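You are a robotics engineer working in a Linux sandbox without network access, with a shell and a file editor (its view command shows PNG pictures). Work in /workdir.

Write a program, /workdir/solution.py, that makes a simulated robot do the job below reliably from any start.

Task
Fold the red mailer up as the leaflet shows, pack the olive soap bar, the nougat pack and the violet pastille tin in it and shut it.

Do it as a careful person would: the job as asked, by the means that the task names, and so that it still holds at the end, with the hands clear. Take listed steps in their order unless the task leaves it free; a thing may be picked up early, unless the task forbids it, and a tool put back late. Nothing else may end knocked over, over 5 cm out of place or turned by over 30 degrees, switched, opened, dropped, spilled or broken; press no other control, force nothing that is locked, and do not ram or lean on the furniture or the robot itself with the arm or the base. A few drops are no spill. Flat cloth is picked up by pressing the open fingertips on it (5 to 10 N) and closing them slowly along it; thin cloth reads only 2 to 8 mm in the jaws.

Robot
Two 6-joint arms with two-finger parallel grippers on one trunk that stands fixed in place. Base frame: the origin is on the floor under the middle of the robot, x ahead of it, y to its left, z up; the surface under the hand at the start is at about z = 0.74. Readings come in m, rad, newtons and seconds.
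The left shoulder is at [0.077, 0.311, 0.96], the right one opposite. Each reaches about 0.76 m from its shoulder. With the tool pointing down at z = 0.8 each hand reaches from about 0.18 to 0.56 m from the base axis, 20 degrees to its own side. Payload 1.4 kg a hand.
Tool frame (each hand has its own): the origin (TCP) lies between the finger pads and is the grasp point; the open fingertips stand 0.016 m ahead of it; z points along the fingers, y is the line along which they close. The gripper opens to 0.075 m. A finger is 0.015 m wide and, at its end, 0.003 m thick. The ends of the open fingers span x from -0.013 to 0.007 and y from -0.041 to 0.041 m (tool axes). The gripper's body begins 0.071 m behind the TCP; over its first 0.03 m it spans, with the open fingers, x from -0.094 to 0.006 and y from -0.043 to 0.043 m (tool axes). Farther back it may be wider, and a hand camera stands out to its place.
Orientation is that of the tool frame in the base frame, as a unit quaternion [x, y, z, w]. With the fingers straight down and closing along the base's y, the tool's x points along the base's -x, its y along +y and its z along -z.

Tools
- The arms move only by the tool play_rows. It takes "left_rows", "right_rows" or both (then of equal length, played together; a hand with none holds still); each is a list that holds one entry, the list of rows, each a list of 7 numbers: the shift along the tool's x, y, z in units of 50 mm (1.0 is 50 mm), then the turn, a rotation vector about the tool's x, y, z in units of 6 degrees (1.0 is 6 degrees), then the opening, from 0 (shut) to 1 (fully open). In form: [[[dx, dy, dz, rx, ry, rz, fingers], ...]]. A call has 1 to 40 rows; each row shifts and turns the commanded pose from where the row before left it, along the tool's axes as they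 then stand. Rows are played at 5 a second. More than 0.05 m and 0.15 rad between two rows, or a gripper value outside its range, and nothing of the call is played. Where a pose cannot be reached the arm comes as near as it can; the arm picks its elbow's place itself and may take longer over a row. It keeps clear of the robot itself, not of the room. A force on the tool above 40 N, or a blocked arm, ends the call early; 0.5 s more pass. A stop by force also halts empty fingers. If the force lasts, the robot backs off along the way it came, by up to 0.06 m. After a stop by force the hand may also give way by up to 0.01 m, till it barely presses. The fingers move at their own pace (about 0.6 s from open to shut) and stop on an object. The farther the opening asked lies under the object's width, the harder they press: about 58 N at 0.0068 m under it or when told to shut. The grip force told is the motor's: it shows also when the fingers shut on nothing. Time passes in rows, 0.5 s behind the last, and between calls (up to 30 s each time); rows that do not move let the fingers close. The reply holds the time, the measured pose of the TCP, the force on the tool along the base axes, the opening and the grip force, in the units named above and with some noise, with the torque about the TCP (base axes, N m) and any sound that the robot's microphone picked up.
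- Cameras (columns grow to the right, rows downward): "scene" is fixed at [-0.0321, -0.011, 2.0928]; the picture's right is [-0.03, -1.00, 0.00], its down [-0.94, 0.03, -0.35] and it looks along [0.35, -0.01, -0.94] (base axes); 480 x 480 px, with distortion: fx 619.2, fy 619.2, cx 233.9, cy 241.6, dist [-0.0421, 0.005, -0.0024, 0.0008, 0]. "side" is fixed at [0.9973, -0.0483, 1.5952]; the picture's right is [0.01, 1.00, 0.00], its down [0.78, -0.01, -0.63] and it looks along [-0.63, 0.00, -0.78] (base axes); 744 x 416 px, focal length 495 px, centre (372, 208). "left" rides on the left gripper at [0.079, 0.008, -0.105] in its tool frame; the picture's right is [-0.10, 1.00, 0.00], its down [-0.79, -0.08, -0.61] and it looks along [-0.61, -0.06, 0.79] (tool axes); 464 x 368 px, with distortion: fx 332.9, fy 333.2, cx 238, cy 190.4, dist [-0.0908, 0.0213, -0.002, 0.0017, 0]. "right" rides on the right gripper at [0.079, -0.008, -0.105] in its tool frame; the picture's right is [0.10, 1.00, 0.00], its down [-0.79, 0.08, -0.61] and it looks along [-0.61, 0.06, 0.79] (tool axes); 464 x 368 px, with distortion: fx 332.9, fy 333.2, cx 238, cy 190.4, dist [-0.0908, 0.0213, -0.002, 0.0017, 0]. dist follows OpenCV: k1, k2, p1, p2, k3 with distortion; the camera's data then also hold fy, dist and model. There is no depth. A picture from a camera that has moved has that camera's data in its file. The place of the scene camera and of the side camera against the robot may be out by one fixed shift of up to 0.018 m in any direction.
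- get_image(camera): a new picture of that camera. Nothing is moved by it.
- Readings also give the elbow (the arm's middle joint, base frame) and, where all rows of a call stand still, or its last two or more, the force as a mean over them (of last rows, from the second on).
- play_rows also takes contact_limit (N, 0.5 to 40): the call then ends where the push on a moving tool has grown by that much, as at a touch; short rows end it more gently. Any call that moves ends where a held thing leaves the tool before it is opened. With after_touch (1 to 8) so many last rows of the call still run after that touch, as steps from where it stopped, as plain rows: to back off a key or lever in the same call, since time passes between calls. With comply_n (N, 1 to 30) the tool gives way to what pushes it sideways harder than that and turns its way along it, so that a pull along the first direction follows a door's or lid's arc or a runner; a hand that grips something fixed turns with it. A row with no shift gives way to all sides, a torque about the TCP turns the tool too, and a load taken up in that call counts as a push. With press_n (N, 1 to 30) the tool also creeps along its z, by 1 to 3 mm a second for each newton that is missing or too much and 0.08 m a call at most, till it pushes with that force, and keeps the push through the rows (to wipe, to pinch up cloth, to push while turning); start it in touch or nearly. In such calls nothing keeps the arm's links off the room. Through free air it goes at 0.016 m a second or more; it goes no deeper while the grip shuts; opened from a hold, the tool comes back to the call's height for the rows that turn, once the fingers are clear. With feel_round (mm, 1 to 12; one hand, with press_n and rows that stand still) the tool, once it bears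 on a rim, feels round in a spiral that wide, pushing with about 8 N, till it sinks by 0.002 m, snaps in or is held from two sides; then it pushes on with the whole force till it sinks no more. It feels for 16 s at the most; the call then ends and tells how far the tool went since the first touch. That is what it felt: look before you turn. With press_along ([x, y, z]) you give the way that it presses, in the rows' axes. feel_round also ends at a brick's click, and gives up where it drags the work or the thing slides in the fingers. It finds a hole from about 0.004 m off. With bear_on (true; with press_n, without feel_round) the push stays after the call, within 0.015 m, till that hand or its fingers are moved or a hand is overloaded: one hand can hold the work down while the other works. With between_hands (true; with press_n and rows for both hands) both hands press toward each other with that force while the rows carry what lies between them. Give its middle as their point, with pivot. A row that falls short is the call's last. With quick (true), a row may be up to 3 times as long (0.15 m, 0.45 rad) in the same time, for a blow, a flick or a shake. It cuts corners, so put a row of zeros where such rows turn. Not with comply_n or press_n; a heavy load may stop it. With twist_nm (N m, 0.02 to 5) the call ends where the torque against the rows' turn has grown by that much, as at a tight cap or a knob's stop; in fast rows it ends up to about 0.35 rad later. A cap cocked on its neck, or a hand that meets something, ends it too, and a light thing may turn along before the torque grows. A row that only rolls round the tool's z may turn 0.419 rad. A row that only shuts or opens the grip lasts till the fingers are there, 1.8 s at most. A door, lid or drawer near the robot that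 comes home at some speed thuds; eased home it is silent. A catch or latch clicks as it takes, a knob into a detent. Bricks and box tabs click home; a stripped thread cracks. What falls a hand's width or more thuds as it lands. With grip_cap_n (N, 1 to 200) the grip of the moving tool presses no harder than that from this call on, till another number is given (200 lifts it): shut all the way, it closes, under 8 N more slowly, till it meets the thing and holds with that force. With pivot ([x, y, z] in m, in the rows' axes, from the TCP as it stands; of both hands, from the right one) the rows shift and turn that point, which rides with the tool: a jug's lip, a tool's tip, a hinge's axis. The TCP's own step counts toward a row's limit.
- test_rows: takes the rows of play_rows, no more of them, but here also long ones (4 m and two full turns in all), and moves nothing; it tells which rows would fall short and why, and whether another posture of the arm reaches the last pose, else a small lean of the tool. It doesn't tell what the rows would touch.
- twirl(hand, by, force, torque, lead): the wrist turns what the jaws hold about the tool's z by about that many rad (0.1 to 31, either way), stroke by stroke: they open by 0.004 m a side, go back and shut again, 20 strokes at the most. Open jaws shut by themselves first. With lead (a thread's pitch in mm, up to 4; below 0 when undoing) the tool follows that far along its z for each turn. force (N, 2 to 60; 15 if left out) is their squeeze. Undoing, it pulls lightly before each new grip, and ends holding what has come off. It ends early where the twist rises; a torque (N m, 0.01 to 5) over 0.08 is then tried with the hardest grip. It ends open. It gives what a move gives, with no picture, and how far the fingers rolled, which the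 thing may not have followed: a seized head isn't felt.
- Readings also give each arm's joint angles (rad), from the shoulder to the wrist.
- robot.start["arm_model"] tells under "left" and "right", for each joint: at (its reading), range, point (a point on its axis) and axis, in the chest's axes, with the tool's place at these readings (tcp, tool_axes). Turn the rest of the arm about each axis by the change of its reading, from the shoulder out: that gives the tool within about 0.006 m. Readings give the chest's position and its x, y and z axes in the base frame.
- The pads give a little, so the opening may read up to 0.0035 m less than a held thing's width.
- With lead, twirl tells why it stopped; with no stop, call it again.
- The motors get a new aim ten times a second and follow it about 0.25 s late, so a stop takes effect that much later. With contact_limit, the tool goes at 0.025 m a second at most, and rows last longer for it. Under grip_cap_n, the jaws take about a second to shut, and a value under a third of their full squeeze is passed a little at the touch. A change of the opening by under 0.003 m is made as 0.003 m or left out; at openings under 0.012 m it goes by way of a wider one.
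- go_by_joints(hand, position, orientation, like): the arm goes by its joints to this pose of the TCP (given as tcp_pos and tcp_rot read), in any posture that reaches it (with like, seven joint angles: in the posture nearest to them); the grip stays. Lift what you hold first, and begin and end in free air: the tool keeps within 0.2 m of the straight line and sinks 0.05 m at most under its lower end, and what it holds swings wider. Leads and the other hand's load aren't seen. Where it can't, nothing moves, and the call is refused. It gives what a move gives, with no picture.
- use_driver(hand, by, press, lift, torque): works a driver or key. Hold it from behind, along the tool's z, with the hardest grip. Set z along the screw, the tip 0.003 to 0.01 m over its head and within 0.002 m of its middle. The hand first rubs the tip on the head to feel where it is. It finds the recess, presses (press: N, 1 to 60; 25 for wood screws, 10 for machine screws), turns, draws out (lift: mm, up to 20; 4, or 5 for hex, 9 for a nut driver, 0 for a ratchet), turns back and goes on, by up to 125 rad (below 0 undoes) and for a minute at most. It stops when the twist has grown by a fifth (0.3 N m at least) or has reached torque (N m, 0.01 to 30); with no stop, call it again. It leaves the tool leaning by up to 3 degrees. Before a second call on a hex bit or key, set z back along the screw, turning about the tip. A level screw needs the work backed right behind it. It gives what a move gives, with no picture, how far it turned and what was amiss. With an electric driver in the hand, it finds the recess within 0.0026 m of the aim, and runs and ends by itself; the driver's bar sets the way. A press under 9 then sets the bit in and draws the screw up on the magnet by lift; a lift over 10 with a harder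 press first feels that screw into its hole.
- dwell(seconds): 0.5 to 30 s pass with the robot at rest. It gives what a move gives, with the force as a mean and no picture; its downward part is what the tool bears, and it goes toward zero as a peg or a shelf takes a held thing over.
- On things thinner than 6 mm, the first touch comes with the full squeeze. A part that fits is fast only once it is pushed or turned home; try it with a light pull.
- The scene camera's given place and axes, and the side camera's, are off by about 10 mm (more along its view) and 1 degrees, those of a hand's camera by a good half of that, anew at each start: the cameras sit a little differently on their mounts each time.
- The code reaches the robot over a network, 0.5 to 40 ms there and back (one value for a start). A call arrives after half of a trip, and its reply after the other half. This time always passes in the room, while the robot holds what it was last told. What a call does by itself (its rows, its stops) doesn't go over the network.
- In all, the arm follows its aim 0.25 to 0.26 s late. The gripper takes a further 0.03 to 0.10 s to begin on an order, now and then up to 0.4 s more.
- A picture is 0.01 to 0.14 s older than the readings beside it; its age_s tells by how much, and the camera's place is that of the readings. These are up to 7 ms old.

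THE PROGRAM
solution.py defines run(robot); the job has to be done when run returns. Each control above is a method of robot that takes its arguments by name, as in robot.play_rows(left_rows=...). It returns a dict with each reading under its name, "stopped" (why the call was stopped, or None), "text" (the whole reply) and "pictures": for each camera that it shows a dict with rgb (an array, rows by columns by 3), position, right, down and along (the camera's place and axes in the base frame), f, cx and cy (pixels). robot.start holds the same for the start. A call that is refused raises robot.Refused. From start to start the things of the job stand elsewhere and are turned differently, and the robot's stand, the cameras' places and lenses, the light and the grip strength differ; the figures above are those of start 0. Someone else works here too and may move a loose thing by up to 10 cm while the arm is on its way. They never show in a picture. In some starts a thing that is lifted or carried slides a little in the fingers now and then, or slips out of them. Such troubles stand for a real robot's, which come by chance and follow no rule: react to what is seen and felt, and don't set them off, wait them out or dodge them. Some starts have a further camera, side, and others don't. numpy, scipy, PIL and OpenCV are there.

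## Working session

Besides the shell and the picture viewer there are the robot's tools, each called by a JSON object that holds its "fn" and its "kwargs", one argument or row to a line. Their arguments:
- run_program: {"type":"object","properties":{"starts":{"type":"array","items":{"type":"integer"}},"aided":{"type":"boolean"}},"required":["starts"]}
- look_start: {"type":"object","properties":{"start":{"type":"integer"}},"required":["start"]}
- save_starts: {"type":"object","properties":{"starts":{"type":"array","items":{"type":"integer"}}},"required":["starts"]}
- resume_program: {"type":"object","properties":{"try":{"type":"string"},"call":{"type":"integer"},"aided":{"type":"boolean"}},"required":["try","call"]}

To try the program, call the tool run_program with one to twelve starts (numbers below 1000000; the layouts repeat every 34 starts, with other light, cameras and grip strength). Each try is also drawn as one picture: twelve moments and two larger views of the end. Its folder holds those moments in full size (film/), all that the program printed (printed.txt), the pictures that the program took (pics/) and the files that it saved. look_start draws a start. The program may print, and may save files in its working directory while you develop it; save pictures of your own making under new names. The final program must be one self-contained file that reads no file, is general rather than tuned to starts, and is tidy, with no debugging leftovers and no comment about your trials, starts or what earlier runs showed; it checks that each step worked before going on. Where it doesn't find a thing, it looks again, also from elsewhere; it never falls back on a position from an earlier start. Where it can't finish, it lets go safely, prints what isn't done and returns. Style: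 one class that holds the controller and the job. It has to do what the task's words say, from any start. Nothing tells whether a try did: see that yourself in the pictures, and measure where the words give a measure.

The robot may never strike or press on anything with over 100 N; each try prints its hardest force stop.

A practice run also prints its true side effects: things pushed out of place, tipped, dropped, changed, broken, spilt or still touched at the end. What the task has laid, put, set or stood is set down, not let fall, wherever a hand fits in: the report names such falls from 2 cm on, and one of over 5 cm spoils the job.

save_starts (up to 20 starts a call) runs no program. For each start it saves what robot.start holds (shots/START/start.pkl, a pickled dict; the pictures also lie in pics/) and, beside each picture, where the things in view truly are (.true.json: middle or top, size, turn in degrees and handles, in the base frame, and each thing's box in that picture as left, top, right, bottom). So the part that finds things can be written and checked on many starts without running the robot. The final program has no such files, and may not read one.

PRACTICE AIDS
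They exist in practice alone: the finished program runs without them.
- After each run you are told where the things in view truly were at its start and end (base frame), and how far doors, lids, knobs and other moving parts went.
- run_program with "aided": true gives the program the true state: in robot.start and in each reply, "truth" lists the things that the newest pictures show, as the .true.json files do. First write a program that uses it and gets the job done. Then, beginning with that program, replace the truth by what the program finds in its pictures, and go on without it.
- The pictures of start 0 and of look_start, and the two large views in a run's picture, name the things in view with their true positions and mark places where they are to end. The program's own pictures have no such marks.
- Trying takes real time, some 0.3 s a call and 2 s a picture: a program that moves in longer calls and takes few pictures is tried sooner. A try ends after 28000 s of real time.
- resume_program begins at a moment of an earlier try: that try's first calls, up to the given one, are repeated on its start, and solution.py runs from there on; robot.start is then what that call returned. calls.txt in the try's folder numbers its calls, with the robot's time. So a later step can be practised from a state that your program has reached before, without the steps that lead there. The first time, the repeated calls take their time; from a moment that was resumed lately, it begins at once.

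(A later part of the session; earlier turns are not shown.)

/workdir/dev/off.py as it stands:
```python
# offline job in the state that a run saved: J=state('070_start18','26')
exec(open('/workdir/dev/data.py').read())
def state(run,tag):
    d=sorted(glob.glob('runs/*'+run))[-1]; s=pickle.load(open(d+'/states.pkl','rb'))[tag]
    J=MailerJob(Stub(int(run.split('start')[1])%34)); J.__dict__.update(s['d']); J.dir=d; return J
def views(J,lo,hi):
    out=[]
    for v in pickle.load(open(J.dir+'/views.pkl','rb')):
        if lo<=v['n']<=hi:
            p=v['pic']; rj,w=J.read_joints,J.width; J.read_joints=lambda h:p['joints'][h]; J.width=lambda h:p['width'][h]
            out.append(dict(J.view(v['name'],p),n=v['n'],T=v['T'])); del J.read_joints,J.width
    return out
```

```bash
cd /workdir && cat src/17_route.py src/40_fold.py src/42_plan.py
```

```text
    # ------------------------------------------------------------------ finding a way

    def card_points(self, box=None, fold=None):
        """Points all over the mailer."""
        return np.vstack([np.linspace(self.rim[name][0], self.rim[name][0].mean(axis=0), 12).reshape(-1, 3) @ axes.T + origin
                          for name, (axes, origin) in self.frames(box, fold).items()])

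    @staticmethod
    def free_space(*things):
        """A function that tells how far points are from the robot's trunk and from things given as points."""
        cell, corner, shape = 0.008, np.array([0.0, -0.72, TABLE]), (110, 180, 44)

        def cells(points):
            return tuple(np.moveaxis(np.clip(np.round((points - corner) / cell).astype(int), 0, np.array(shape) - 1), -1, 0))

        free = np.ones(shape, bool)
        free[cells(np.vstack(things))] = free[:21, 36:145, 10:17] = False
        distance = distance_transform_edt(free, sampling=cell).astype('f')
        return lambda points: distance[cells(points)]

    def surroundings(self, without=None):
        """The free space round the mailer, the goods but one, and all else."""
        return self.free_space(self.clutter(without), self.card_points())

    def ease(self, hand, tip, axes, space):
        """How easily (rad) a hand takes poses; below zero where it can't, or where its body would touch something."""
        joints, room = self.motor_joints(hand, tip, axes)
        body = tip[..., None, :] + self.body_points()[::2] @ np.swapaxes(axes, -1, -2)
        links = self.forward(hand, joints + self.offset[hand])[2][..., 2:, :]
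        clear = np.minimum(space(body).min(axis=-1), space(links).min(axis=-1) - 0.04)
        return np.min([room, 12 * (clear - 0.007), 50 * (body[..., 2].min(axis=-1) - TABLE - 0.004)], axis=0)

    def apart(self, joints):
        """How far the two arms keep from each other at these angles of their motors."""
        (left, radii), (right, _) = (self.bulk(hand, joints[hand]) for hand in SIDE)
        gaps = np.linalg.norm(left[..., :, None, :] - right[..., None, :, :], axis=-1) - radii[:, None] - radii
        return gaps.min(axis=(-1, -2))

    def bulk(self, hand, joints):
        """Centres and radii of the balls by which the robot keeps its arms apart."""
        tip, axes, chain = self.forward(hand, joints)
        on_hand = np.array([(-0.045, 0, -0.13), (-0.045, 0, -0.09), (-0.08, 0, -0.09), (-0.01, 0, -0.09), (0.04, 0, -0.13),
                            (0.08, 0, -0.125), (-0.02, 0, -0.045), (0, 0, -0.01)])
        centres = np.concatenate([ON_ARM @ chain, tip[..., None, :] + on_hand @ np.swapaxes(axes, -1, -2)], axis=-2)
        return centres, np.array([40, 40, 40, 68, 68, 37, 53, 53, 30, 30, 18, 18, 22, 16]) / 1000

    def clearance(self, hand, joints, opening, space):
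        """How far the arm keeps from everything at each set of the motors' angles, limits of the joints included."""
        shift, tilt = self.base[hand]
        tip, axes, chain = self.forward(hand, joints + self.offset[hand])
        shell = np.vstack([self.finger_points(opening)[::13], self.body_points()[::3]])
        if self.load and self.load[0] == hand:
            shell = np.vstack([shell, self.load[1][::2]])
        points = (tip[..., None, :] + shell @ np.swapaxes(axes, -1, -2)) @ tilt.T + shift
        links = ON_ARM @ chain @ tilt.T + shift
        mine, radii = self.bulk(hand, joints)
        apart = self.apart({hand: joints, OTHER[hand]: self.inverse(OTHER[hand], *self.sent[OTHER[hand]])[0]})
        folded = np.linalg.norm(mine[..., 6:, None, :] - np.linspace(chain[..., 0, :], chain[..., 1, :], 4, axis=-2)[
            ..., None, :, :], axis=-1) - radii[6:, None] - 0.04
        room = np.minimum(joints - JOINT_LOW, JOINT_HIGH - joints).min(axis=-1)
        return np.min([space(points).min(axis=-1), points[..., 2].min(axis=-1) - TABLE, space(links).min(axis=-1) - 0.04,
                       apart, folded.min(axis=(-1, -2)), 0.015 + room / 3], axis=0)

    def route(self, hand, end, margin=0.04):
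        """Poses along a smooth way through the joints to a pose, bent so that it keeps clear of everything."""
        first, last = (self.motor_joints(hand, *pose[:2])[0] for pose in (self.goal[hand], end))
        space, opening = self.surroundings(), max(self.goal[hand][2], end[2])
        t = np.linspace(0, 1, 31)[:, None]
        bows = np.sin(np.pi * t * [1, 2, 3]) / [1, 2, 3]

        def judge(bends):
            ways = first + t * (last - first) + bows @ bends
            steps = np.linalg.norm(np.gradient(ways, axis=-2) * [1, 1, 1, 0.5, 0.4, 0.2], axis=-1)
            clear = self.clearance(hand, ways, opening, space)
            return ways, (steps + 400 * (steps + 0.02) * np.maximum(1 - clear / margin, 0) ** 3).sum(axis=-1), clear

        way, cost, clear = judge(np.zeros((3, 6)))
        wanted = np.minimum(min(clear[0], clear[-1]) - 0.004 + 0.3 * np.minimum(t, 1 - t)[:, 0], 0.7 * margin)
        for spread in (0.25, 0.45, 0.7):
            if (clear >= wanted).all():
                break
            mean = np.zeros((3, 6))
            for _ in range(7):
                trials = np.vstack([mean + spread * self.chance.normal(size=(79, 3, 6)), [mean]])
                ways, costs, clears = judge(trials)
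                best = np.argsort(costs)[:10]
                mean, spread = trials[best].mean(axis=0), 0.02 + trials[best].std(axis=0)
                if costs[best[0]] < cost:
                    way, cost, clear = ways[best[0]], costs[best[0]], clears[best[0]]
        if clear.min() < min(0.008, clear[0] - 0.005, clear[-1] - 0.005):
            raise Hindered(f'the {hand} hand finds no clear way')
        poses = [self.true_pose(hand, joints) for joints in way]
        pace = np.cumsum([0] + [max(np.linalg.norm(b[0] - a[0]) / np.clip(gap, 0.02, 0.04),
                                    np.linalg.norm(spin_of(a[1].T @ b[1])) / 0.13, 1e-6)
                                for a, b, gap in zip(poses, poses[1:], clear)])
        marks = np.linspace(0, pace[-1], int(pace[-1]) + 2)[1:]
        return [(*self.true_pose(hand, joints), end[2], FREE)
                for joints in np.array([np.interp(marks, pace, column) for column in way.T]).T]

    def travel(self, hand, pose, approach=FREE):
        """Goes by a clear way to where the approach begins, and from there straight on to a pose."""
        tips = np.linspace(pose[0] - approach, pose[0], 2 + int(np.linalg.norm(approach) / 0.02))
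        self.play({hand: self.route(hand, (tips[0], *pose[1:])) + [(tip, *pose[1:3]) for tip in tips]})

    def park(self, *hands):
        for hand in hands:
            place = np.array([0.25, 0.44 * SIDE[hand], 0.97])
            if np.linalg.norm(self.goal[hand][0] - place) > 0.001:
                self.travel(hand, (place, TOOL_DOWN, self.goal[hand][2]))

    # ------------------------------------------------------------------ strokes

    def crease(self, panel, angle):
        """A panel's rotation and shift, as frames gives them, were it folded to this angle."""
        return self.frames(fold={**self.fold, panel: angle})[panel]

    @staticmethod
    def between(keys, steps):
        """Values from key to key, no step in any column larger than the one given for it."""
        keys = np.array(keys, float)
        values = [keys[0]] if len(keys) == 1 else []
        for key, following in zip(keys, keys[1:]):
            count = int(np.ceil((np.abs(following - key) / steps).max() - 1e-6))
            values += list(np.linspace(key, following, max(count, 1) + 1)[1:])
        return values

    def stroke(self, panel, edge, yaw, *keys, lift=0.0):
        """Poses in which the pad of the outer finger takes a panel round by a point (a, b) of its edge.

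        The tool's yaw is about the one given. Each key gives: the panel's angle, how far the fingertip's leading
        corner reaches past the edge, the push toward the crease, the jaws' opening, and the tool's skew against
        the edge, its pitch, and its roll toward the crease."""
        inward = -PANELS[panel][1]
        sense = inward @ turn('z', yaw)[:, 1]
        path = []
        for angle, bite, push, opening, skew, pitch, roll in self.between(keys, [4, 0.005, 3, 0.15, 7.5, 7.5, 7.5]):
            frame, origin = self.crease(panel, angle)
            axes = self.aim(yaw + sense * skew, pitch, sense * roll)
            corner = origin + frame @ [*edge, 0] + bite * self.aim(yaw, 0, sense * roll)[:, 2]
            across = axes[:, 1] * np.sign(axes[:, 1] @ frame @ (inward + UP))
            path.append((corner + 0.01 * axes[:, 0] + opening * JAW / 2 * across, axes, opening,
                         frame @ (push * inward + lift * UP)))
        return path

    def touch(self, panel, fold, spot, axes, opening=0.0, finger=0):
        """The pose in which the fingers touch a panel from outside at a spot (a, b), with the creases as in fold.

        With open jaws, finger is the side (tool y) of the one that touches."""
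        fold = {**self.fold, **fold}
        family = [panel]
        for name, (parent, *_) in PANELS.items():
            if parent in family and abs(fold[name]) < 15:
                family.append(name)
        outlines = [PANELS[name][3][:, :2].astype('f') for name in family]
        frame, origin = self.frames(fold=fold)[panel]
        points = self.finger_points(0.0)
        points = points[points[:, 1] * finger >= 0] @ axes.T @ frame + [*spot, 0]
        depth = next((point[2] for point in points[np.argsort(-points[:, 2])] if any(
            cv2.pointPolygonTest(outline, point[:2].tolist(), True) > -0.001 for outline in outlines)), 0.0)
        return origin + frame @ [*spot, -depth - CARD / 2] - finger * opening * JAW / 2 * axes[:, 1], axes, opening

    def shove(self, panel, *keys):
        """Poses in which the shut fingers push a panel round from outside.

        Each key gives: the panel's angle, the spot (a, b) of the pattern that the tips are at, and the tool's yaw,
        pitch and roll."""
        return [self.touch(panel, {panel: angle}, (a, b), self.aim(*lean))
                for angle, a, b, *lean in self.between(keys, [4, 0.012, 0.012, 7, 7, 7])]

    def roll_over(self, side, *keys):
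        """Poses in which the inner finger takes a standing side wall's inner half over and down into the box.

        Each key gives: that half's angle from upright, the finger's distance from its crease, the jaws' opening,
        the tool's roll toward the box and the finger's push."""
        s = SIDE[side]
        path = []
        for angle, reach, opening, roll, push in self.between(keys, [6, 0.006, 0.12, 6, 2]):
            fold = {f'{side} outer': 91, f'{side} top': min(angle, 90), f'{side} inner': max(angle - 90, 0)}
            pose = self.touch(f'{side} inner', fold, (0.0, s * (0.163 + reach)), self.aim(0, 33, -s * roll), opening, -s)
            path.append((*pose, push * self.frames(fold={**self.fold, **fold})[f'{side} inner'][0][:, 2]))
        return path

    def come_to(self, hand, pose, approach, within):
        """Brings a hand to a pose close to the mailer while nothing holds that, and sees that it is still there."""
        self.travel(hand, pose, approach)
        self.settle(hand, within)
        box, fold = self.box, dict(self.fold)
        self.track()
        if np.linalg.norm(self.box[:2] - box[:2]) > 0.01 or abs(wrap(self.box[2] - box[2])) > 5:
            raise Hindered('the mailer is no longer where it was')
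        self.box, self.fold = box, fold

    def pin(self, hand, panel, a, b, axes, opening=0.0, force=16.0):
        """Presses a panel flat with the fingertips."""
        frame, origin = self.frames()[panel]
        self.come_to(hand, (origin + frame @ [a, b, 0.014], axes, opening), -0.025 * UP, 0.003)
        self.move(hand, (self.at(a, b, CARD),), (None, None, None, -force * UP), step=0.006)

    def get_under(self, hand, panel, edge, yaw, push=5.5):
        """Gets a finger under the edge of a flat panel while the other hand pins the blank.

        The fingertip rocks on the table: one corner lifts the edge by friction, then the other turns in under it.
        Gives the last key of that stroke."""
        holder = OTHER[hand]
        way, crease = PANELS[panel][1:3]
        inward = turn('z', self.box[2]) @ -way
        per_mm = np.degrees(0.001 / (way[:2] @ edge - crease))
        keys = [(0, 0.0015, push, 0.55, 18, -12, 12), (8 * per_mm, 0, push, 0.55, 18, 14, 12),
                (8 * per_mm, 0, push, 0.55, -10, 20, 25), (20 * per_mm, 0, 3, 0.5, -4, 36, 36)]
        tip, axes, opening, _ = self.stroke(panel, edge, yaw, keys[0])[0]
        self.travel(hand, (tip + 0.008 * (UP - inward), axes, opening), -0.03 * UP)
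        self.settle(hand)
        self.move(hand, (tip - 0.008 * inward, None, None, -5 * UP), (tip, None, None, 2 * inward - 5 * UP), step=0.004)
        pressing = self.goal[holder][3][2] * UP
        self.play({hand: self.line(hand, [(None, None, None, push * inward - 4 * UP)]),
                   holder: self.line(holder, [(None, None, None, pressing - push / 3 * inward)])})
        if (tip - self.pose(hand)[0]) @ inward > 0.004:
            self.move(hand, (None, None, None, (push + 2) * inward - 3 * UP))
        path = self.stroke(panel, edge, yaw, *keys)
        downs = np.interp(np.arange(len(path)), [-1, 3, 7, len(path) - 1], [4, 2, 1, 0])
        self.play({hand: [(*pose[:3], pose[3] - down * UP) for pose, down in zip(path, downs)]})
        return keys[-1]

    def carry(self, hand, panel, *keys):
        """Poses in which a hand that pinches a panel moves the mailer.

        Each key gives: the mailer's pose, the floor's tilt, the panel's angle and the push down on the table."""
        frame, origin = self.frames()[panel]
        tip, axes, opening, force = self.goal[hand]
        tip, axes = frame.T @ (tip - origin), frame.T @ axes
        start = (*self.box, self.fold['floor'], self.fold[panel], -force[2])
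        path = []
        for *box, self.fold['floor'], self.fold[panel], press in self.between([start, *keys], [0.012, 0.012, 4, 4, 4, 2]):
            self.box = np.array(box)
            frame, origin = self.frames()[panel]
            path.append((origin + frame @ tip, frame @ axes, opening, -press * UP))
        return path

    def pinch_pose(self, box, side, b, pitch):
        """The pose of jaws round the front wall, with their camera to one side and b off the middle toward it."""
        frame, origin = self.frames(box)['front']
        return origin + frame @ [-0.092, side * b, 0], frame @ turn('y', -90) @ self.lean(-90 * side, pitch)

    def pinch(self, hand, *grip):
        """Pinches the raised front wall from its free edge."""
        tip, axes = self.pinch_pose(self.box, *grip)
        out = -self.frames()['front'][0][:, 0]
        self.come_to(hand, (tip + 0.04 * out, axes, 0.4), -0.02 * out, 0.002)
        self.move(hand, (tip,), (None, None, 0.0), (None,))
        if not 0.001 < self.width(hand) < 0.008:
            raise Hindered('the front wall is not in the jaws')

    def grip_lasts(self, hand, grip, boxes, space):
        """Through how many of these poses a hand can take the mailer in one grip; the fraction tells how easily."""
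        tip, axes = self.pinch_pose(np.zeros(3), *grip)
        card = KDTree(self.card_points(np.zeros(3)))
        ease = np.minimum.accumulate(np.min(
            [self.ease_at(hand, boxes, tip + up * UP, axes, space, card)[0] for up in (0, 0.06)], axis=0))
        return (ease > 0.03).sum() + min(ease[ease > 0.03].min(initial=1), 0.5)

    def slide(self, to):
        """Brings the mailer to a pose by its front wall, in as many grips as the arms' reach demands."""
        for _ in range(4):
            if np.linalg.norm(to[:2] - self.box[:2]) < 0.012 and abs(to[2] - self.box[2]) < 5:
                return
            boxes, space = np.linspace(self.box, to, 13), self.free_space(self.clutter())
            lasts, hand, grip = max((self.grip_lasts(hand, grip, boxes, space), hand, grip) for hand in SIDE
                                    for grip in itertools.product((1, -1), (0.045, 0), (10, 25, 40)))
            if lasts < 3:
                break
            self.pinch(hand, *grip)
            self.play({hand: self.carry(hand, 'front', (*boxes[int(lasts) - 1], 0, self.fold['front'], 1))})
            self.let_go(hand)
            self.park(hand)
            self.track()
            if lasts > len(boxes):
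                return
        raise Hindered('the mailer is out of reach')

    def hold(self, hand, to, b=0.05, pitch=40.0, force=13.0):
        """Takes the mailer by its front wall, b toward the hand's side, slides it to a pose and presses it down."""
        grip = (SIDE[hand], b, pitch)
        if self.grip_lasts(hand, grip, self.box[None], self.free_space(self.clutter())) < 1:
            self.slide(to)
        self.pinch(hand, *grip)
        self.play({hand: self.carry(hand, 'front', (*to, 0, 90, 1), (*to, 0, 90, force))})
        self.track()

    def let_go(self, hand, opening=0.4):
        self.move(hand, (None, None, None, FREE), (None, None, opening), (None,), (self.goal[hand][0] + 0.07 * UP,))

    def depth_in_blank(self, points, panels=PANELS):
        """How far inside these panels of the flat blank points (a, b) lie; below zero: how far outside."""
        cell, half = 0.002, 200
        shape = np.zeros((2 * half + 1,) * 2, 'u1')
        for name in panels:
            cv2.fillPoly(shape, [np.round(PANELS[name][3][:, :2] / cell + half).astype('i')], 1)
        shape = cv2.morphologyEx(shape, cv2.MORPH_CLOSE, np.ones((3, 3), 'u1'))
        depth = distance_transform_edt(shape) - distance_transform_edt(1 - shape)
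        return self.sample(depth, np.clip(points / cell + half, 0, 2 * half)) * cell

    def drag_spots(self, boxes, leans):
        """For each hand a spot on the flat of the blank that it can follow through these poses."""
        flat = [name for name, (axes, _) in self.frames().items() if axes[2, 2] > 0.98]
        grid = np.array(list(itertools.product(np.arange(-0.1, 0.26, 0.015), np.arange(-0.21, 0.211, 0.015), [CARD])))
        grid = grid[self.depth_in_blank(grid[:, :2], flat) > 0.027]
        tracks = np.array([[*box[:2], TABLE] + grid @ turn('z', box[2]).T for box in boxes])
        middle, card = tracks.mean(axis=(0, 1)), self.card_points()
        space, costs, joints = self.free_space(self.clutter(), card[card[:, 2] > TABLE + 0.02]), {}, {}
        for hand, s in SIDE.items():
            wish = [np.clip(middle[0], 0.36, 0.46), middle[1] + 0.12 * s, TABLE]
            cost = (np.linalg.norm(tracks - wish, axis=2) + np.maximum(0.25 - self.ease(hand, tracks, leans[hand], space), 0)
                    + (self.room_on_table(tracks).min(axis=0) < 0.02)).max(axis=0)
            best = np.argsort(cost)[:40]
            costs[hand], joints[hand] = (cost[best], grid[best]), self.motor_joints(hand, tracks[:, best], leans[hand])[0]
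        apart = self.apart({'left': joints['left'][:, :, None], 'right': joints['right'][:, None]}).min(axis=0)
        cost = costs['left'][0][:, None] + costs['right'][0] + 10 * np.maximum(0.04 - apart, 0)
        return {hand: costs[hand][1][index] for hand, index in zip(SIDE, np.unravel_index(cost.argmin(), cost.shape))}

    def drag(self, *boxes):
        """Slides the flat blank through these poses under the fingertips of both hands, which slip on it a little."""
        boxes = [self.box, *boxes, boxes[-1] + 0.3 * (boxes[-1] - self.box)]
        leans = {hand: self.lean(-25 * s, 20, -15 * s) for hand, s in SIDE.items()}
        spots = self.drag_spots(boxes, leans)
        for hand in SIDE:
            self.travel(hand, (self.at(*spots[hand]) + 0.012 * UP, leans[hand], 0.0), -0.03 * UP)
            self.settle(hand, 0.004)
        paths = {hand: self.line(hand, [(self.at(*spots[hand]),), (None, None, None, -7 * UP)], 0.0061) for hand in SIDE}
        for self.box in self.between(boxes, [0.012, 0.012, 4]):
            for hand, path in paths.items():
                way = self.at(*spots[hand]) - path[-1][0]
                path.append((self.at(*spots[hand]), leans[hand], 0.0, 4 * way / (np.linalg.norm(way) + 1e-6) - 7 * UP))
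        self.play(paths)
        self.play({hand: self.line(hand, [(None, None, None, FREE), (self.goal[hand][0] + 0.03 * UP,)])
                   for hand in SIDE})


    # ------------------------------------------------------------------ where the work is done

    def blank_outline(self, box, panels=PANELS):
        return np.vstack([self.rim[name][0][::3] for name in panels]) @ turn('z', box[2]).T + [*box[:2], 0]

    def ease_at(self, hand, boxes, tip, axes, space, card):
        """For the mailer at each of these poses: how easily a hand takes a pose that goes with it, and by which joints."""
        turns, places = about(2, np.radians(boxes[:, 2])), boxes * [1, 1, 0]
        tip, axes = places + turns @ tip, turns @ axes
        joints = self.motor_joints(hand, tip, axes)[0]
        links = (self.forward(hand, joints + self.offset[hand])[2][:, 2:] - places[:, None]) @ turns
        return np.minimum(self.ease(hand, tip, axes, space), 0.1 + 12 * (card.query(links)[0].min(axis=1) - 0.04)), joints

    def plan_station(self, name, space):
        """The mailer's pose in which the arms most easily reach all that a step asks, with room on the table."""
        headings, sweep, aside, standing, worker, holding, working = STATIONS[name]
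        m = -1 if name.startswith('right') else 1
        hands = (OTHER[worker], worker)[::m]
        boxes = np.array(list(itertools.product(np.arange(0.33, 0.49, 0.01), np.arange(-0.13, 0.131, 0.01), headings))) * [1, 1, m]
        card = KDTree(self.card_points(np.zeros(3), {**dict.fromkeys(PANELS, 0), 'back': 85 * standing}))
        margins, joints, footing = [], {}, [(-0.045, 0.09, 0), (-0.045, -0.09, 0)]
        for hand, poses in zip(hands, (holding, working)):
            for pose in np.reshape(poses, (-1, 6)) * [0.001, 0.001 * m, 0.001, m, 1, m]:
                ease, joints[hand] = self.ease_at(hand, boxes, pose[:3] + TABLE * UP, self.lean(*pose[3:]), space, card)
                margins += [ease, 0.2 + 10 * self.apart(joints)] if len(joints) > 1 and name != 'packing' else [ease]
                footing += [pose[:3]] * int(pose[2] < 0.005)
        outline = np.vstack([PANELS[panel][3] for panel in PANELS if name == 'blank' or 'inner' in panel])
        for points, edges, turns in ((np.array(footing), slice(4), [0]), (outline, slice(2, 4), sweep)):
            for turned in turns:
                placed = points @ about(2, -np.radians(boxes[:, 2] + turned)) + (boxes * [1, 1, 0])[:, None]
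                margins.append(0.1 + 15 * self.room_on_table(placed)[edges].min(axis=(0, 2)))
        usual = [0.41, (self.left + self.right) / 2 + aside, boxes[:, 2].mean()]
        return boxes[((np.maximum(0.3 - np.array(margins), 0) ** 3).sum(axis=0) + (boxes - usual) ** 2 @ [0.3, 0.5, 2e-5]).argmin()]

    def way_of_blank(self):
        """Poses by which the flat blank goes to its station, turning about its middle."""
        middle, goal = np.array([0.043, 0, 0]), self.stations['blank']
        start, end = (box[:2] + (turn('z', box[2]) @ middle)[:2] for box in (self.box, goal))
        turns = self.box[2] + wrap(goal[2] - self.box[2]) * np.linspace(0, 1, 25)
        way = []
        for t, heading in zip(np.linspace(0, 1, 25), turns):
            box = np.r_[start + (end - start) * t - (turn('z', heading) @ middle)[:2], heading]
            _, _, mat, leaflet = np.minimum(self.room_on_table(self.blank_outline(box)).min(axis=1) - 0.015, 0)
            way.append(box + np.array([leaflet, -mat, 0]) * (0 < t < 1))
        return way

    def clear_of_work(self, points, steps):
        """How far points on the table keep from what the mailer, and the fingers at its edges, sweep in these steps."""
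        def local(boxes):
            return np.array([(points[..., :2] - box[:2]) @ turn('z', box[2])[:2, :2] for box in boxes])

        way = self.way_of_blank() if 'blank' in steps else [self.box]
        a, b = np.moveaxis(local(self.between([way[-1], *map(self.stations.get, steps)], [0.02, 0.02, 6])), -1, 0)
        gaps = [np.hypot(np.maximum(np.abs(a) - 0.056, 0), np.maximum(np.abs(b) - 0.226, 0))]
        if 'blank' in steps:
            gaps.append(-self.depth_in_blank(local(way)))
        for step, finger in {'blank': (-0.135, 0.03), 'right wall': (0.008, -0.24), 'left wall': (0.008, 0.24)}.items():
            if step in steps:
                gaps.append(np.linalg.norm(local([self.stations[step]]) - finger, axis=-1) - 0.022)
        return np.vstack(gaps).min(axis=0)
```

```bash
cd /workdir && cat src/45_goods.py src/60_job.py; cat tmp/t.py
```

```text
    # ------------------------------------------------------------------ handling the goods

    def room_at(self, hand, tip, axes, space, opening=0.9):
        """How easily (rad) a hand takes a pose, its fingers clear of all that isn't low."""
        fingers = self.finger_points(opening)[::7] @ axes.T + tip
        clear = space(fingers[fingers[:, 2] > TABLE + 0.022]).min() > 0.007 and fingers[:, 2].min() > TABLE
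        return self.ease(hand, tip, axes, space) if clear else -1.0

    def gaze(self, hand, point, distances, yaws):
        """Has a hand's camera look down at a point as steeply as may be, and takes a picture; None if it can't."""
        space, choices = self.surroundings(), []
        for distance, yaw, pitch in itertools.product(distances, yaws, (-20, -10, 0, 10, 20)):
            axes = self.lean(yaw, pitch)
            ray = axes @ [-0.42, 0, 0.91]
            tip = point - distance * ray - axes @ self.mount[hand][0]
            room = min(self.room_at(hand, tip, axes, space), 10 * (space(tip) - 0.02), 0.2)
            choices.append((room - ray[2] - distance / 2 - 9 * (room < 0.05), tip, axes))
        score, tip, axes = max(choices, key=lambda choice: choice[0])
        if score < 0:
            return None
        self.travel(hand, (tip, axes, 1.0))
        return self.look(hand)

    def find(self, name, views=None):
        """Finds one of the goods with the fixed cameras, else with the hands' cameras from place after place."""
        self.goods.pop(name, None)
        pose = self.spot(name, views or [self.look(camera) for camera in self.fixed])
        for (hand, s), (x, y) in itertools.product(SIDE.items(), [(0.2, 0.1), (0.38, 0.1), (0.25, 0.3)]):
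            if pose is None:
                point = np.array([self.near + x, (self.left if s > 0 else self.right) - s * y, TABLE])
                self.park(OTHER[hand])
                view = self.gaze(hand, point, [0.33], s * np.array([-90, -60, -30, 0, 30]))
                pose = view and self.spot(name, [view])
        if pose is None:
            raise Hindered(f'the {name} is nowhere to be seen')
        self.goods[name] = pose

    def grasp_pose(self, place, yaw, pitch):
        """The pose of the jaws round a thing that lies on the table."""
        axes = self.lean(yaw, pitch)
        return np.array([*place[:2], TABLE + 0.004 + 0.01 * np.sin(np.radians(pitch))]) + 0.003 * axes[:, 0] * [1, 1, 0], axes

    def best_grasp(self, name, pose, pitches, hands, space):
        """The hand, yaw and pitch by which one of the goods at a pose is taken most easily; None if it can't be."""
        width, length, _ = GOODS[name]
        others = np.vstack([self.outline(other, at) for other, at in self.goods.items() if other != name] + [FREE])
        yaws = [(yaw, 0) for yaw in range(-180, 180, 15)] if width == length else [
            (pose[2] + way + skew, abs(skew)) for way in (0, 180) for skew in (0, -12, 12)]
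        best = (0.04, None)
        for hand, pitch, (yaw, skew) in itertools.product(hands, pitches, yaws):
            tip, axes = self.grasp_pose(pose, yaw, pitch)
            fingers = tip + np.outer([-1, 1], axes[:, 1]) * (width / 2 + 0.015)
            room = min(self.room_at(hand, tip, axes, space), 0.35,
                       20 * (np.linalg.norm(fingers[:, None] - others, axis=-1).min() - 0.008))
            if room > best[0]:
                room = min(room, self.room_at(hand, tip - 0.06 * axes[:, 2], axes, space))
                score = room * (1 - skew / 20) - 0.0002 * abs(wrap(yaw + 20 * SIDE[hand])) - 0.001 * abs(pitch - pitches[0])
                best = max(best, (score, (hand, yaw, pitch)), key=lambda choice: choice[0])
        return best[1]

    def elbow_room(self, name, points):
        """How far points keep from the ends of the bare strip and, with room for a finger, from mailer and other goods."""
        things = [self.outline(other, at) for other, at in self.goods.items() if other != name]
        things = [np.linspace(outline, outline.mean(axis=0), 3).reshape(-1, 3) for outline in things]
        gaps = [KDTree(np.vstack(part)[:, :2]).query(points[..., :2])[0] - more
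                for part, more in ((things + [FREE], 0.02), (self.card_points(), 0.006))]
        return np.vstack([gaps, self.room_on_table(points)]).min(axis=0)

    def free_place(self, name, grasps, space, now, later):
        """One of the grasps, and a pose in which it can lay one of the goods out of the way of the steps that come now.

        Better still if the pose is out of the way of the later steps too, and if it can be packed from there."""
        places = np.array(list(itertools.product(np.arange(self.near, 0.7, 0.01), np.arange(self.right, self.left, 0.01))))
        places = places[self.elbow_room(name, places) > GOODS[name][0] / 2 + 0.006]
        poses = np.array([(*place, heading) for place in places for heading in range(-80, 81, 20)])
        outlines = np.array([self.outline(name, (0, 0, heading))[::3] for heading in range(-80, 81, 20)])
        outlines = (outlines + np.c_[places, np.zeros(len(places))][:, None, None]).reshape(-1, 8, 3)
        gap = self.elbow_room(name, outlines).min(axis=1) - 0.004
        if now:
            gap = np.minimum(gap, self.clear_of_work(outlines, now).min(axis=1) - 0.008)
        poses, outlines, gap = poses[gap > 0], outlines[gap > 0], gap[gap > 0]
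        cost = -6 * np.minimum(gap, 0.025)
        if later and len(poses):
            cost += 0.3 * (self.clear_of_work(outlines, later).min(axis=1) < 0.012)
        best = (np.inf, None)
        for hand, yaw, pitch in grasps:
            costs = (cost + np.linalg.norm(poses[:, :2] - [0.45, 0.25 * SIDE[hand]], axis=1)
                     + np.linalg.norm(poses[:, :2] - self.goods[name][:2], axis=1) / 2
                     + 0.0005 * np.abs(poses[:, 2] + 20 * SIDE[hand]))
            for index in np.argsort(costs)[:1500]:
                pose = poses[index]
                if costs[index] < best[0] and self.room_at(hand, *self.grasp_pose(pose, pose[2], pitch), space) > 0.15:
                    handy = self.room_at(hand, *self.grasp_pose(pose, pose[2], PACKING[name][3]), space) > 0.15
                    best = min(best, (costs[index] + 0.15 * (not handy), ((hand, yaw, pitch), pose)), key=lambda choice: choice[0])
        if best[1] is None:
            raise Hindered(f'there is no free place for the {name}')
        return best[1]

    def pull_nearer(self, name):
        """Draws one of the goods that can't be taken where it lies toward the robot, by one end, so that it trails."""
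        pose, space = self.goods[name], self.surroundings(name)
        hand = 'left' if pose[1] > self.box[1] else 'right'
        outward = np.degrees(np.arctan2(pose[1] - 0.3 * SIDE[hand], pose[0] - 0.06))
        choices = []
        for off, way, roll in itertools.product(range(-60, 61, 15), (-1, 1), (30, 42, 54)):
            pull, lengthwise = -0.1 * turn('z', outward + off)[:, 0], turn('z', pose[2])[:, 0]
            tip = [*pose[:2], TABLE + THICK] + lengthwise * np.sign(lengthwise @ pull) * (GOODS[name][1] / 2 - 0.016)
            axes = self.lean(outward + 90 * way, 0, -roll * way)
            gap = self.elbow_room(name, np.linspace(tip + pull / 3, tip + pull, 4)).min()
            room = min(self.room_at(hand, at, axes, space, 0.0) for at in (tip, tip + 0.03 * UP, tip + pull))
            choices.append((min(room, 0.3) + 8 * min(gap, 0.03) - abs(off) / 1000 - roll / 2000 - (room < 0), tip, axes, pull))
        score, tip, axes, pull = max(choices, key=lambda choice: choice[0])
        if score < 0:
            raise Hindered(f'the {name} is out of reach')
        self.travel(hand, (tip + 0.015 * UP, axes, 0.0), -0.015 * UP)
        self.settle(hand, 0.003)
        self.move(hand, (tip,), (None, None, None, -3.5 * UP), (tip + pull, None, None, 15 * pull - 3.5 * UP), step=0.008)
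        self.shift(hand, 0.04 * UP)
        self.park(hand)
        self.find(name)

    def pick(self, name, hand, yaw, pitch):
        """Takes one of the goods, after a last look at it from close by."""
        width, length, _ = GOODS[name]
        was = self.goods[name]
        tip, axes = self.grasp_pose(was, yaw, pitch)
        self.travel(hand, (tip + axes @ [0.012, 0, -0.06], axes, 1.0))
        pose = self.spot(name, [self.look(hand)], was)
        turned = 0 if pose is None or width == length else wrap(pose[2] - was[2], 180)
        if pose is None or np.linalg.norm(pose[:2] - was[:2]) > 0.025 or abs(turned) > 20:
            raise Hindered(f'the {name} is no longer where it was')
        self.goods[name] = pose
        tip, axes = self.grasp_pose(pose, yaw + turned, pitch)
        self.move(hand, (tip - 0.03 * axes[:, 2], axes, min(1.0, (width + 0.026) / JAW)))
        self.settle(hand)
        self.move(hand, (tip,), step=0.01)
        self.grip(hand, 0.0, grip_cap_n=PACKING[name][5])
        if abs(self.width(hand) - width) > 0.007:
            raise Hindered(f'the {name} is not in the jaws')
        self.load = (hand, (self.outline(name, self.goods.pop(name), 0.0) - tip) @ axes)
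        self.shift(hand, 0.035 * UP)

    def set_down(self, name, hand, tip, axes, down):
        """Carries one of the goods to a pose, coming in along down, sets it down there and lets go."""
        width = GOODS[name][0]
        self.travel(hand, (tip - down, axes, 0.0), -0.01 * UP)
        self.settle(hand)
        if self.width(hand) < width - 0.008:
            raise Hindered(f'the {name} has slipped out')
        self.move(hand, (tip - 0.01 * down / -down[2],), step=0.012)
        self.load = None
        self.move(hand, (tip, None, None, -2 * UP), step=0.005)
        self.move(hand, (None, None, (width + 0.007) / JAW, FREE), (None,))
        self.move(hand, (tip - 1.2 * down,), step=0.012, grip_cap_n=200)

    def move_aside(self, name, now=(), later=()):
        """Lays one of the goods where it is out of the way of these steps and easy to take."""
        self.find(name)
        space = self.surroundings(name)
        grasps = [self.best_grasp(name, self.goods[name], [pitch], SIDE, space) for pitch in (15, 30, 42, 0)]
        if not any(grasps):
            return self.pull_nearer(name)
        (hand, yaw, pitch), pose = self.free_place(name, filter(None, grasps), space, now, later)
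        self.pick(name, hand, yaw, pitch)
        self.set_down(name, hand, *self.grasp_pose(pose, pose[2], pitch), -0.035 * UP)
        self.goods[name] = pose
        self.park(hand)
        self.find(name)

    def pack(self, name):
        """Sets one of the goods down in its place in the box, and sees that it lies there."""
        a, b, heading, pitch, tilt, _ = PACKING[name]
        self.slide(self.stations['packing'])
        self.find(name)
        grasp = self.best_grasp(name, self.goods[name], [pitch], SIDE, self.surroundings(name))
        if grasp is None:
            return self.move_aside(name)
        hand = grasp[0]
        self.pick(name, *grasp)
        self.track()
        tilted = turn('z', self.box[2]) @ (turn('y', -tilt) if heading else turn('x', tilt * np.sign(b)))
        axes = tilted @ self.lean(-SIDE[hand] * heading, pitch)
        height = 0.006 + CARD + 0.01 * np.sin(np.radians(pitch)) + GOODS[name][0] / 2 * np.sin(np.radians(tilt))
        self.set_down(name, hand, self.at(a, b, height) + 0.003 * axes[:, 0] * [1, 1, 0], axes,
                      -0.085 * (UP + tilted[:, 2] * [0.6, 0.6, 0]))
        view = self.gaze(hand, self.at(a, b, 0.02), [0.25, 0.3, 0.36], self.box[2] - SIDE[hand] * np.array([0, 30, 60, 90]))
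        self.park(hand)
        views = [self.look(camera) for camera in self.fixed]
        self.fit_mailer(views, ())
        pose = self.spot(name, views + [view] * bool(view), self.at(a, b, 0), THICK + CARD)
        if pose is None or (np.abs((pose[:2] - self.box[:2]) @ turn('z', self.box[2])[:2, :2]) > [0.045, 0.075]).any():
            raise Hindered(f'the {name} is not in the box')
        self.packed[name] = pose

    # ------------------------------------------------------------------ the job

    def place_blank(self):
        """Drags the flat blank one leg of the way to its station."""
        way = self.way_of_blank()
        self.drag(*[box for box in way[3::3] if abs(box[2] - self.box[2]) < 65])
        self.park(*SIDE)
        self.track()

    def blank_is_placed(self):
        miss = self.stations['blank'] - self.box
        return np.linalg.norm(miss[:2]) < 0.018 and abs(wrap(miss[2])) < 8

    def next_step(self):
        """The first step that is not done, as far as is seen: what it is, the stations it needs, and how it is done."""
        fold = self.fold
        if not self.stations:
            return 'finding the blank', (), self.calibrate
        if fold['front'] < 60:
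            stations = ('blank', 'overbend', 'back')
            if not self.blank_is_placed():
                return 'turning the blank', stations, self.place_blank
            return 'raising the front wall', stations, self.raise_front
        if fold['back'] < 62:
            return 'raising the back wall', ('back',), self.raise_back
        for side in SIDE:
            if fold[f'{side} outer'] < 25 and min(fold[f'{side} front ear'], fold[f'{side} back ear']) < 60:
                return f'folding the {side} ears', (f'{side} ears',), lambda: self.fold_ears(side)
        for side in ('right', 'left'):
            if not self.latched[side]:
                return f'locking the {side} wall', (f'{side} wall',), lambda: self.roll_side(side)
        for name in GOODS:
            if name not in self.packed:
                return f'packing the {name}', (), lambda: self.pack(name)
        if fold['lid'] < 35:
            for side in SIDE:
                if fold[f'{side} wing'] < 65:
                    return f'folding the {side} wing', (), lambda: self.fold_wing(side)
            if fold['flap'] < 58:
                return 'folding the tuck flap', (), lambda: self.fold_flap('left')
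        if fold['back'] + fold['lid'] < 172:
            return 'shutting the lid', (), lambda: self.shut_lid('left')
        return None

    def make_room(self, stations):
        """The step that gets one of the goods out of the way of the work at these stations, if any is in it."""
        order = list(STATIONS)
        later = order[order.index(stations[0]):order.index('packing')]
        for name in GOODS:
            if name not in self.goods:
                return f'finding the {name}', lambda: self.find(name)
        for name, pose in self.goods.items():
            if self.clear_of_work(self.outline(name, pose), stations).min() < 0.002:
                return f'moving the {name} aside', lambda: self.move_aside(name, stations, later)
        return None

    def withdraw(self):
        """Lets go of everything, low down if it is one of the goods, and takes both hands out of the way."""
        self.sent = {hand: self.read_pose(hand) for hand in SIDE}
        self.goal = {hand: (*self.pose(hand), self.goal[hand][2], FREE) for hand in SIDE}
        self.trim = dict.fromkeys(SIDE, np.zeros(6))
        load, self.load = self.load, None
        for hand in SIDE:
            tip, axes, _, _ = self.goal[hand]
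            opening = min(self.width(hand) / JAW + 0.25, 1.0)
            ways = [[(None, None, opening), (None,), (None,)], [(tip - 0.05 * axes[:, 2],), (tip - 0.05 * axes[:, 2] + 0.06 * UP,)]]
            if load and load[0] == hand and self.width(hand) > 0.02:
                tip = np.r_[tip[:2], TABLE + 0.012]
                ways = [[(tip,)], ways[0], [(tip + 0.1 * UP,)]]
            for way in ways if self.surroundings()(tip) < 0.07 else []:
                with contextlib.suppress(Hindered, self.robot.Refused):
                    self.move(hand, *way, grip_cap_n=200 if way is ways[-1] else 10)
        for hand in SIDE:
            with contextlib.suppress(Hindered, self.robot.Refused):
                self.park(hand)

    def recover(self):
        """After a mishap: gets clear, and looks at everything anew."""
        self.withdraw()
        if self.stations:
            self.fold['floor'] = 0.0
            self.track(*[panel for panel in PANELS if panel != 'floor' or self.fold['left front ear'] < 45])
            self.goods = {}

    def do(self):
        """Takes step after step, each till it is seen to be done, and gives up on one that fails time and again."""
        attempts = collections.Counter()
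        while step := self.next_step():
            what, stations, action = step
            what, action = stations and self.make_room(stations) or (what, action)
            attempts[what] += 1
            if attempts[what] > 8:
                self.withdraw()
                print(f'Not done: {what}, and all that comes after it.')
                return
            try:
                action()
            except (Hindered, self.robot.Refused) as trouble:
                print(f'While {what}: {trouble}')
                self.recover()
        self.park(*SIDE)
        print('The mailer is folded, packed and shut.')


def run(robot):
    MailerJob(robot).do()
exec(open('/workdir/dev/off.py').read())
J=state('073_start6','17'); vs=views(J,360,367)
t=vs[0]['T']['soap bar']; print(t['centre'],t['yaw']+90)
for n in GOODS:
    for V in (vs[:1],vs): print(n,len(V),J.spot(n,V,J.box,True))
for d in sorted(glob.glob('runs/05[38]_start6')): print(d,[os.path.basename(f) for f in sorted(glob.glob(d+'/pics/*.png'))][-40:])
```

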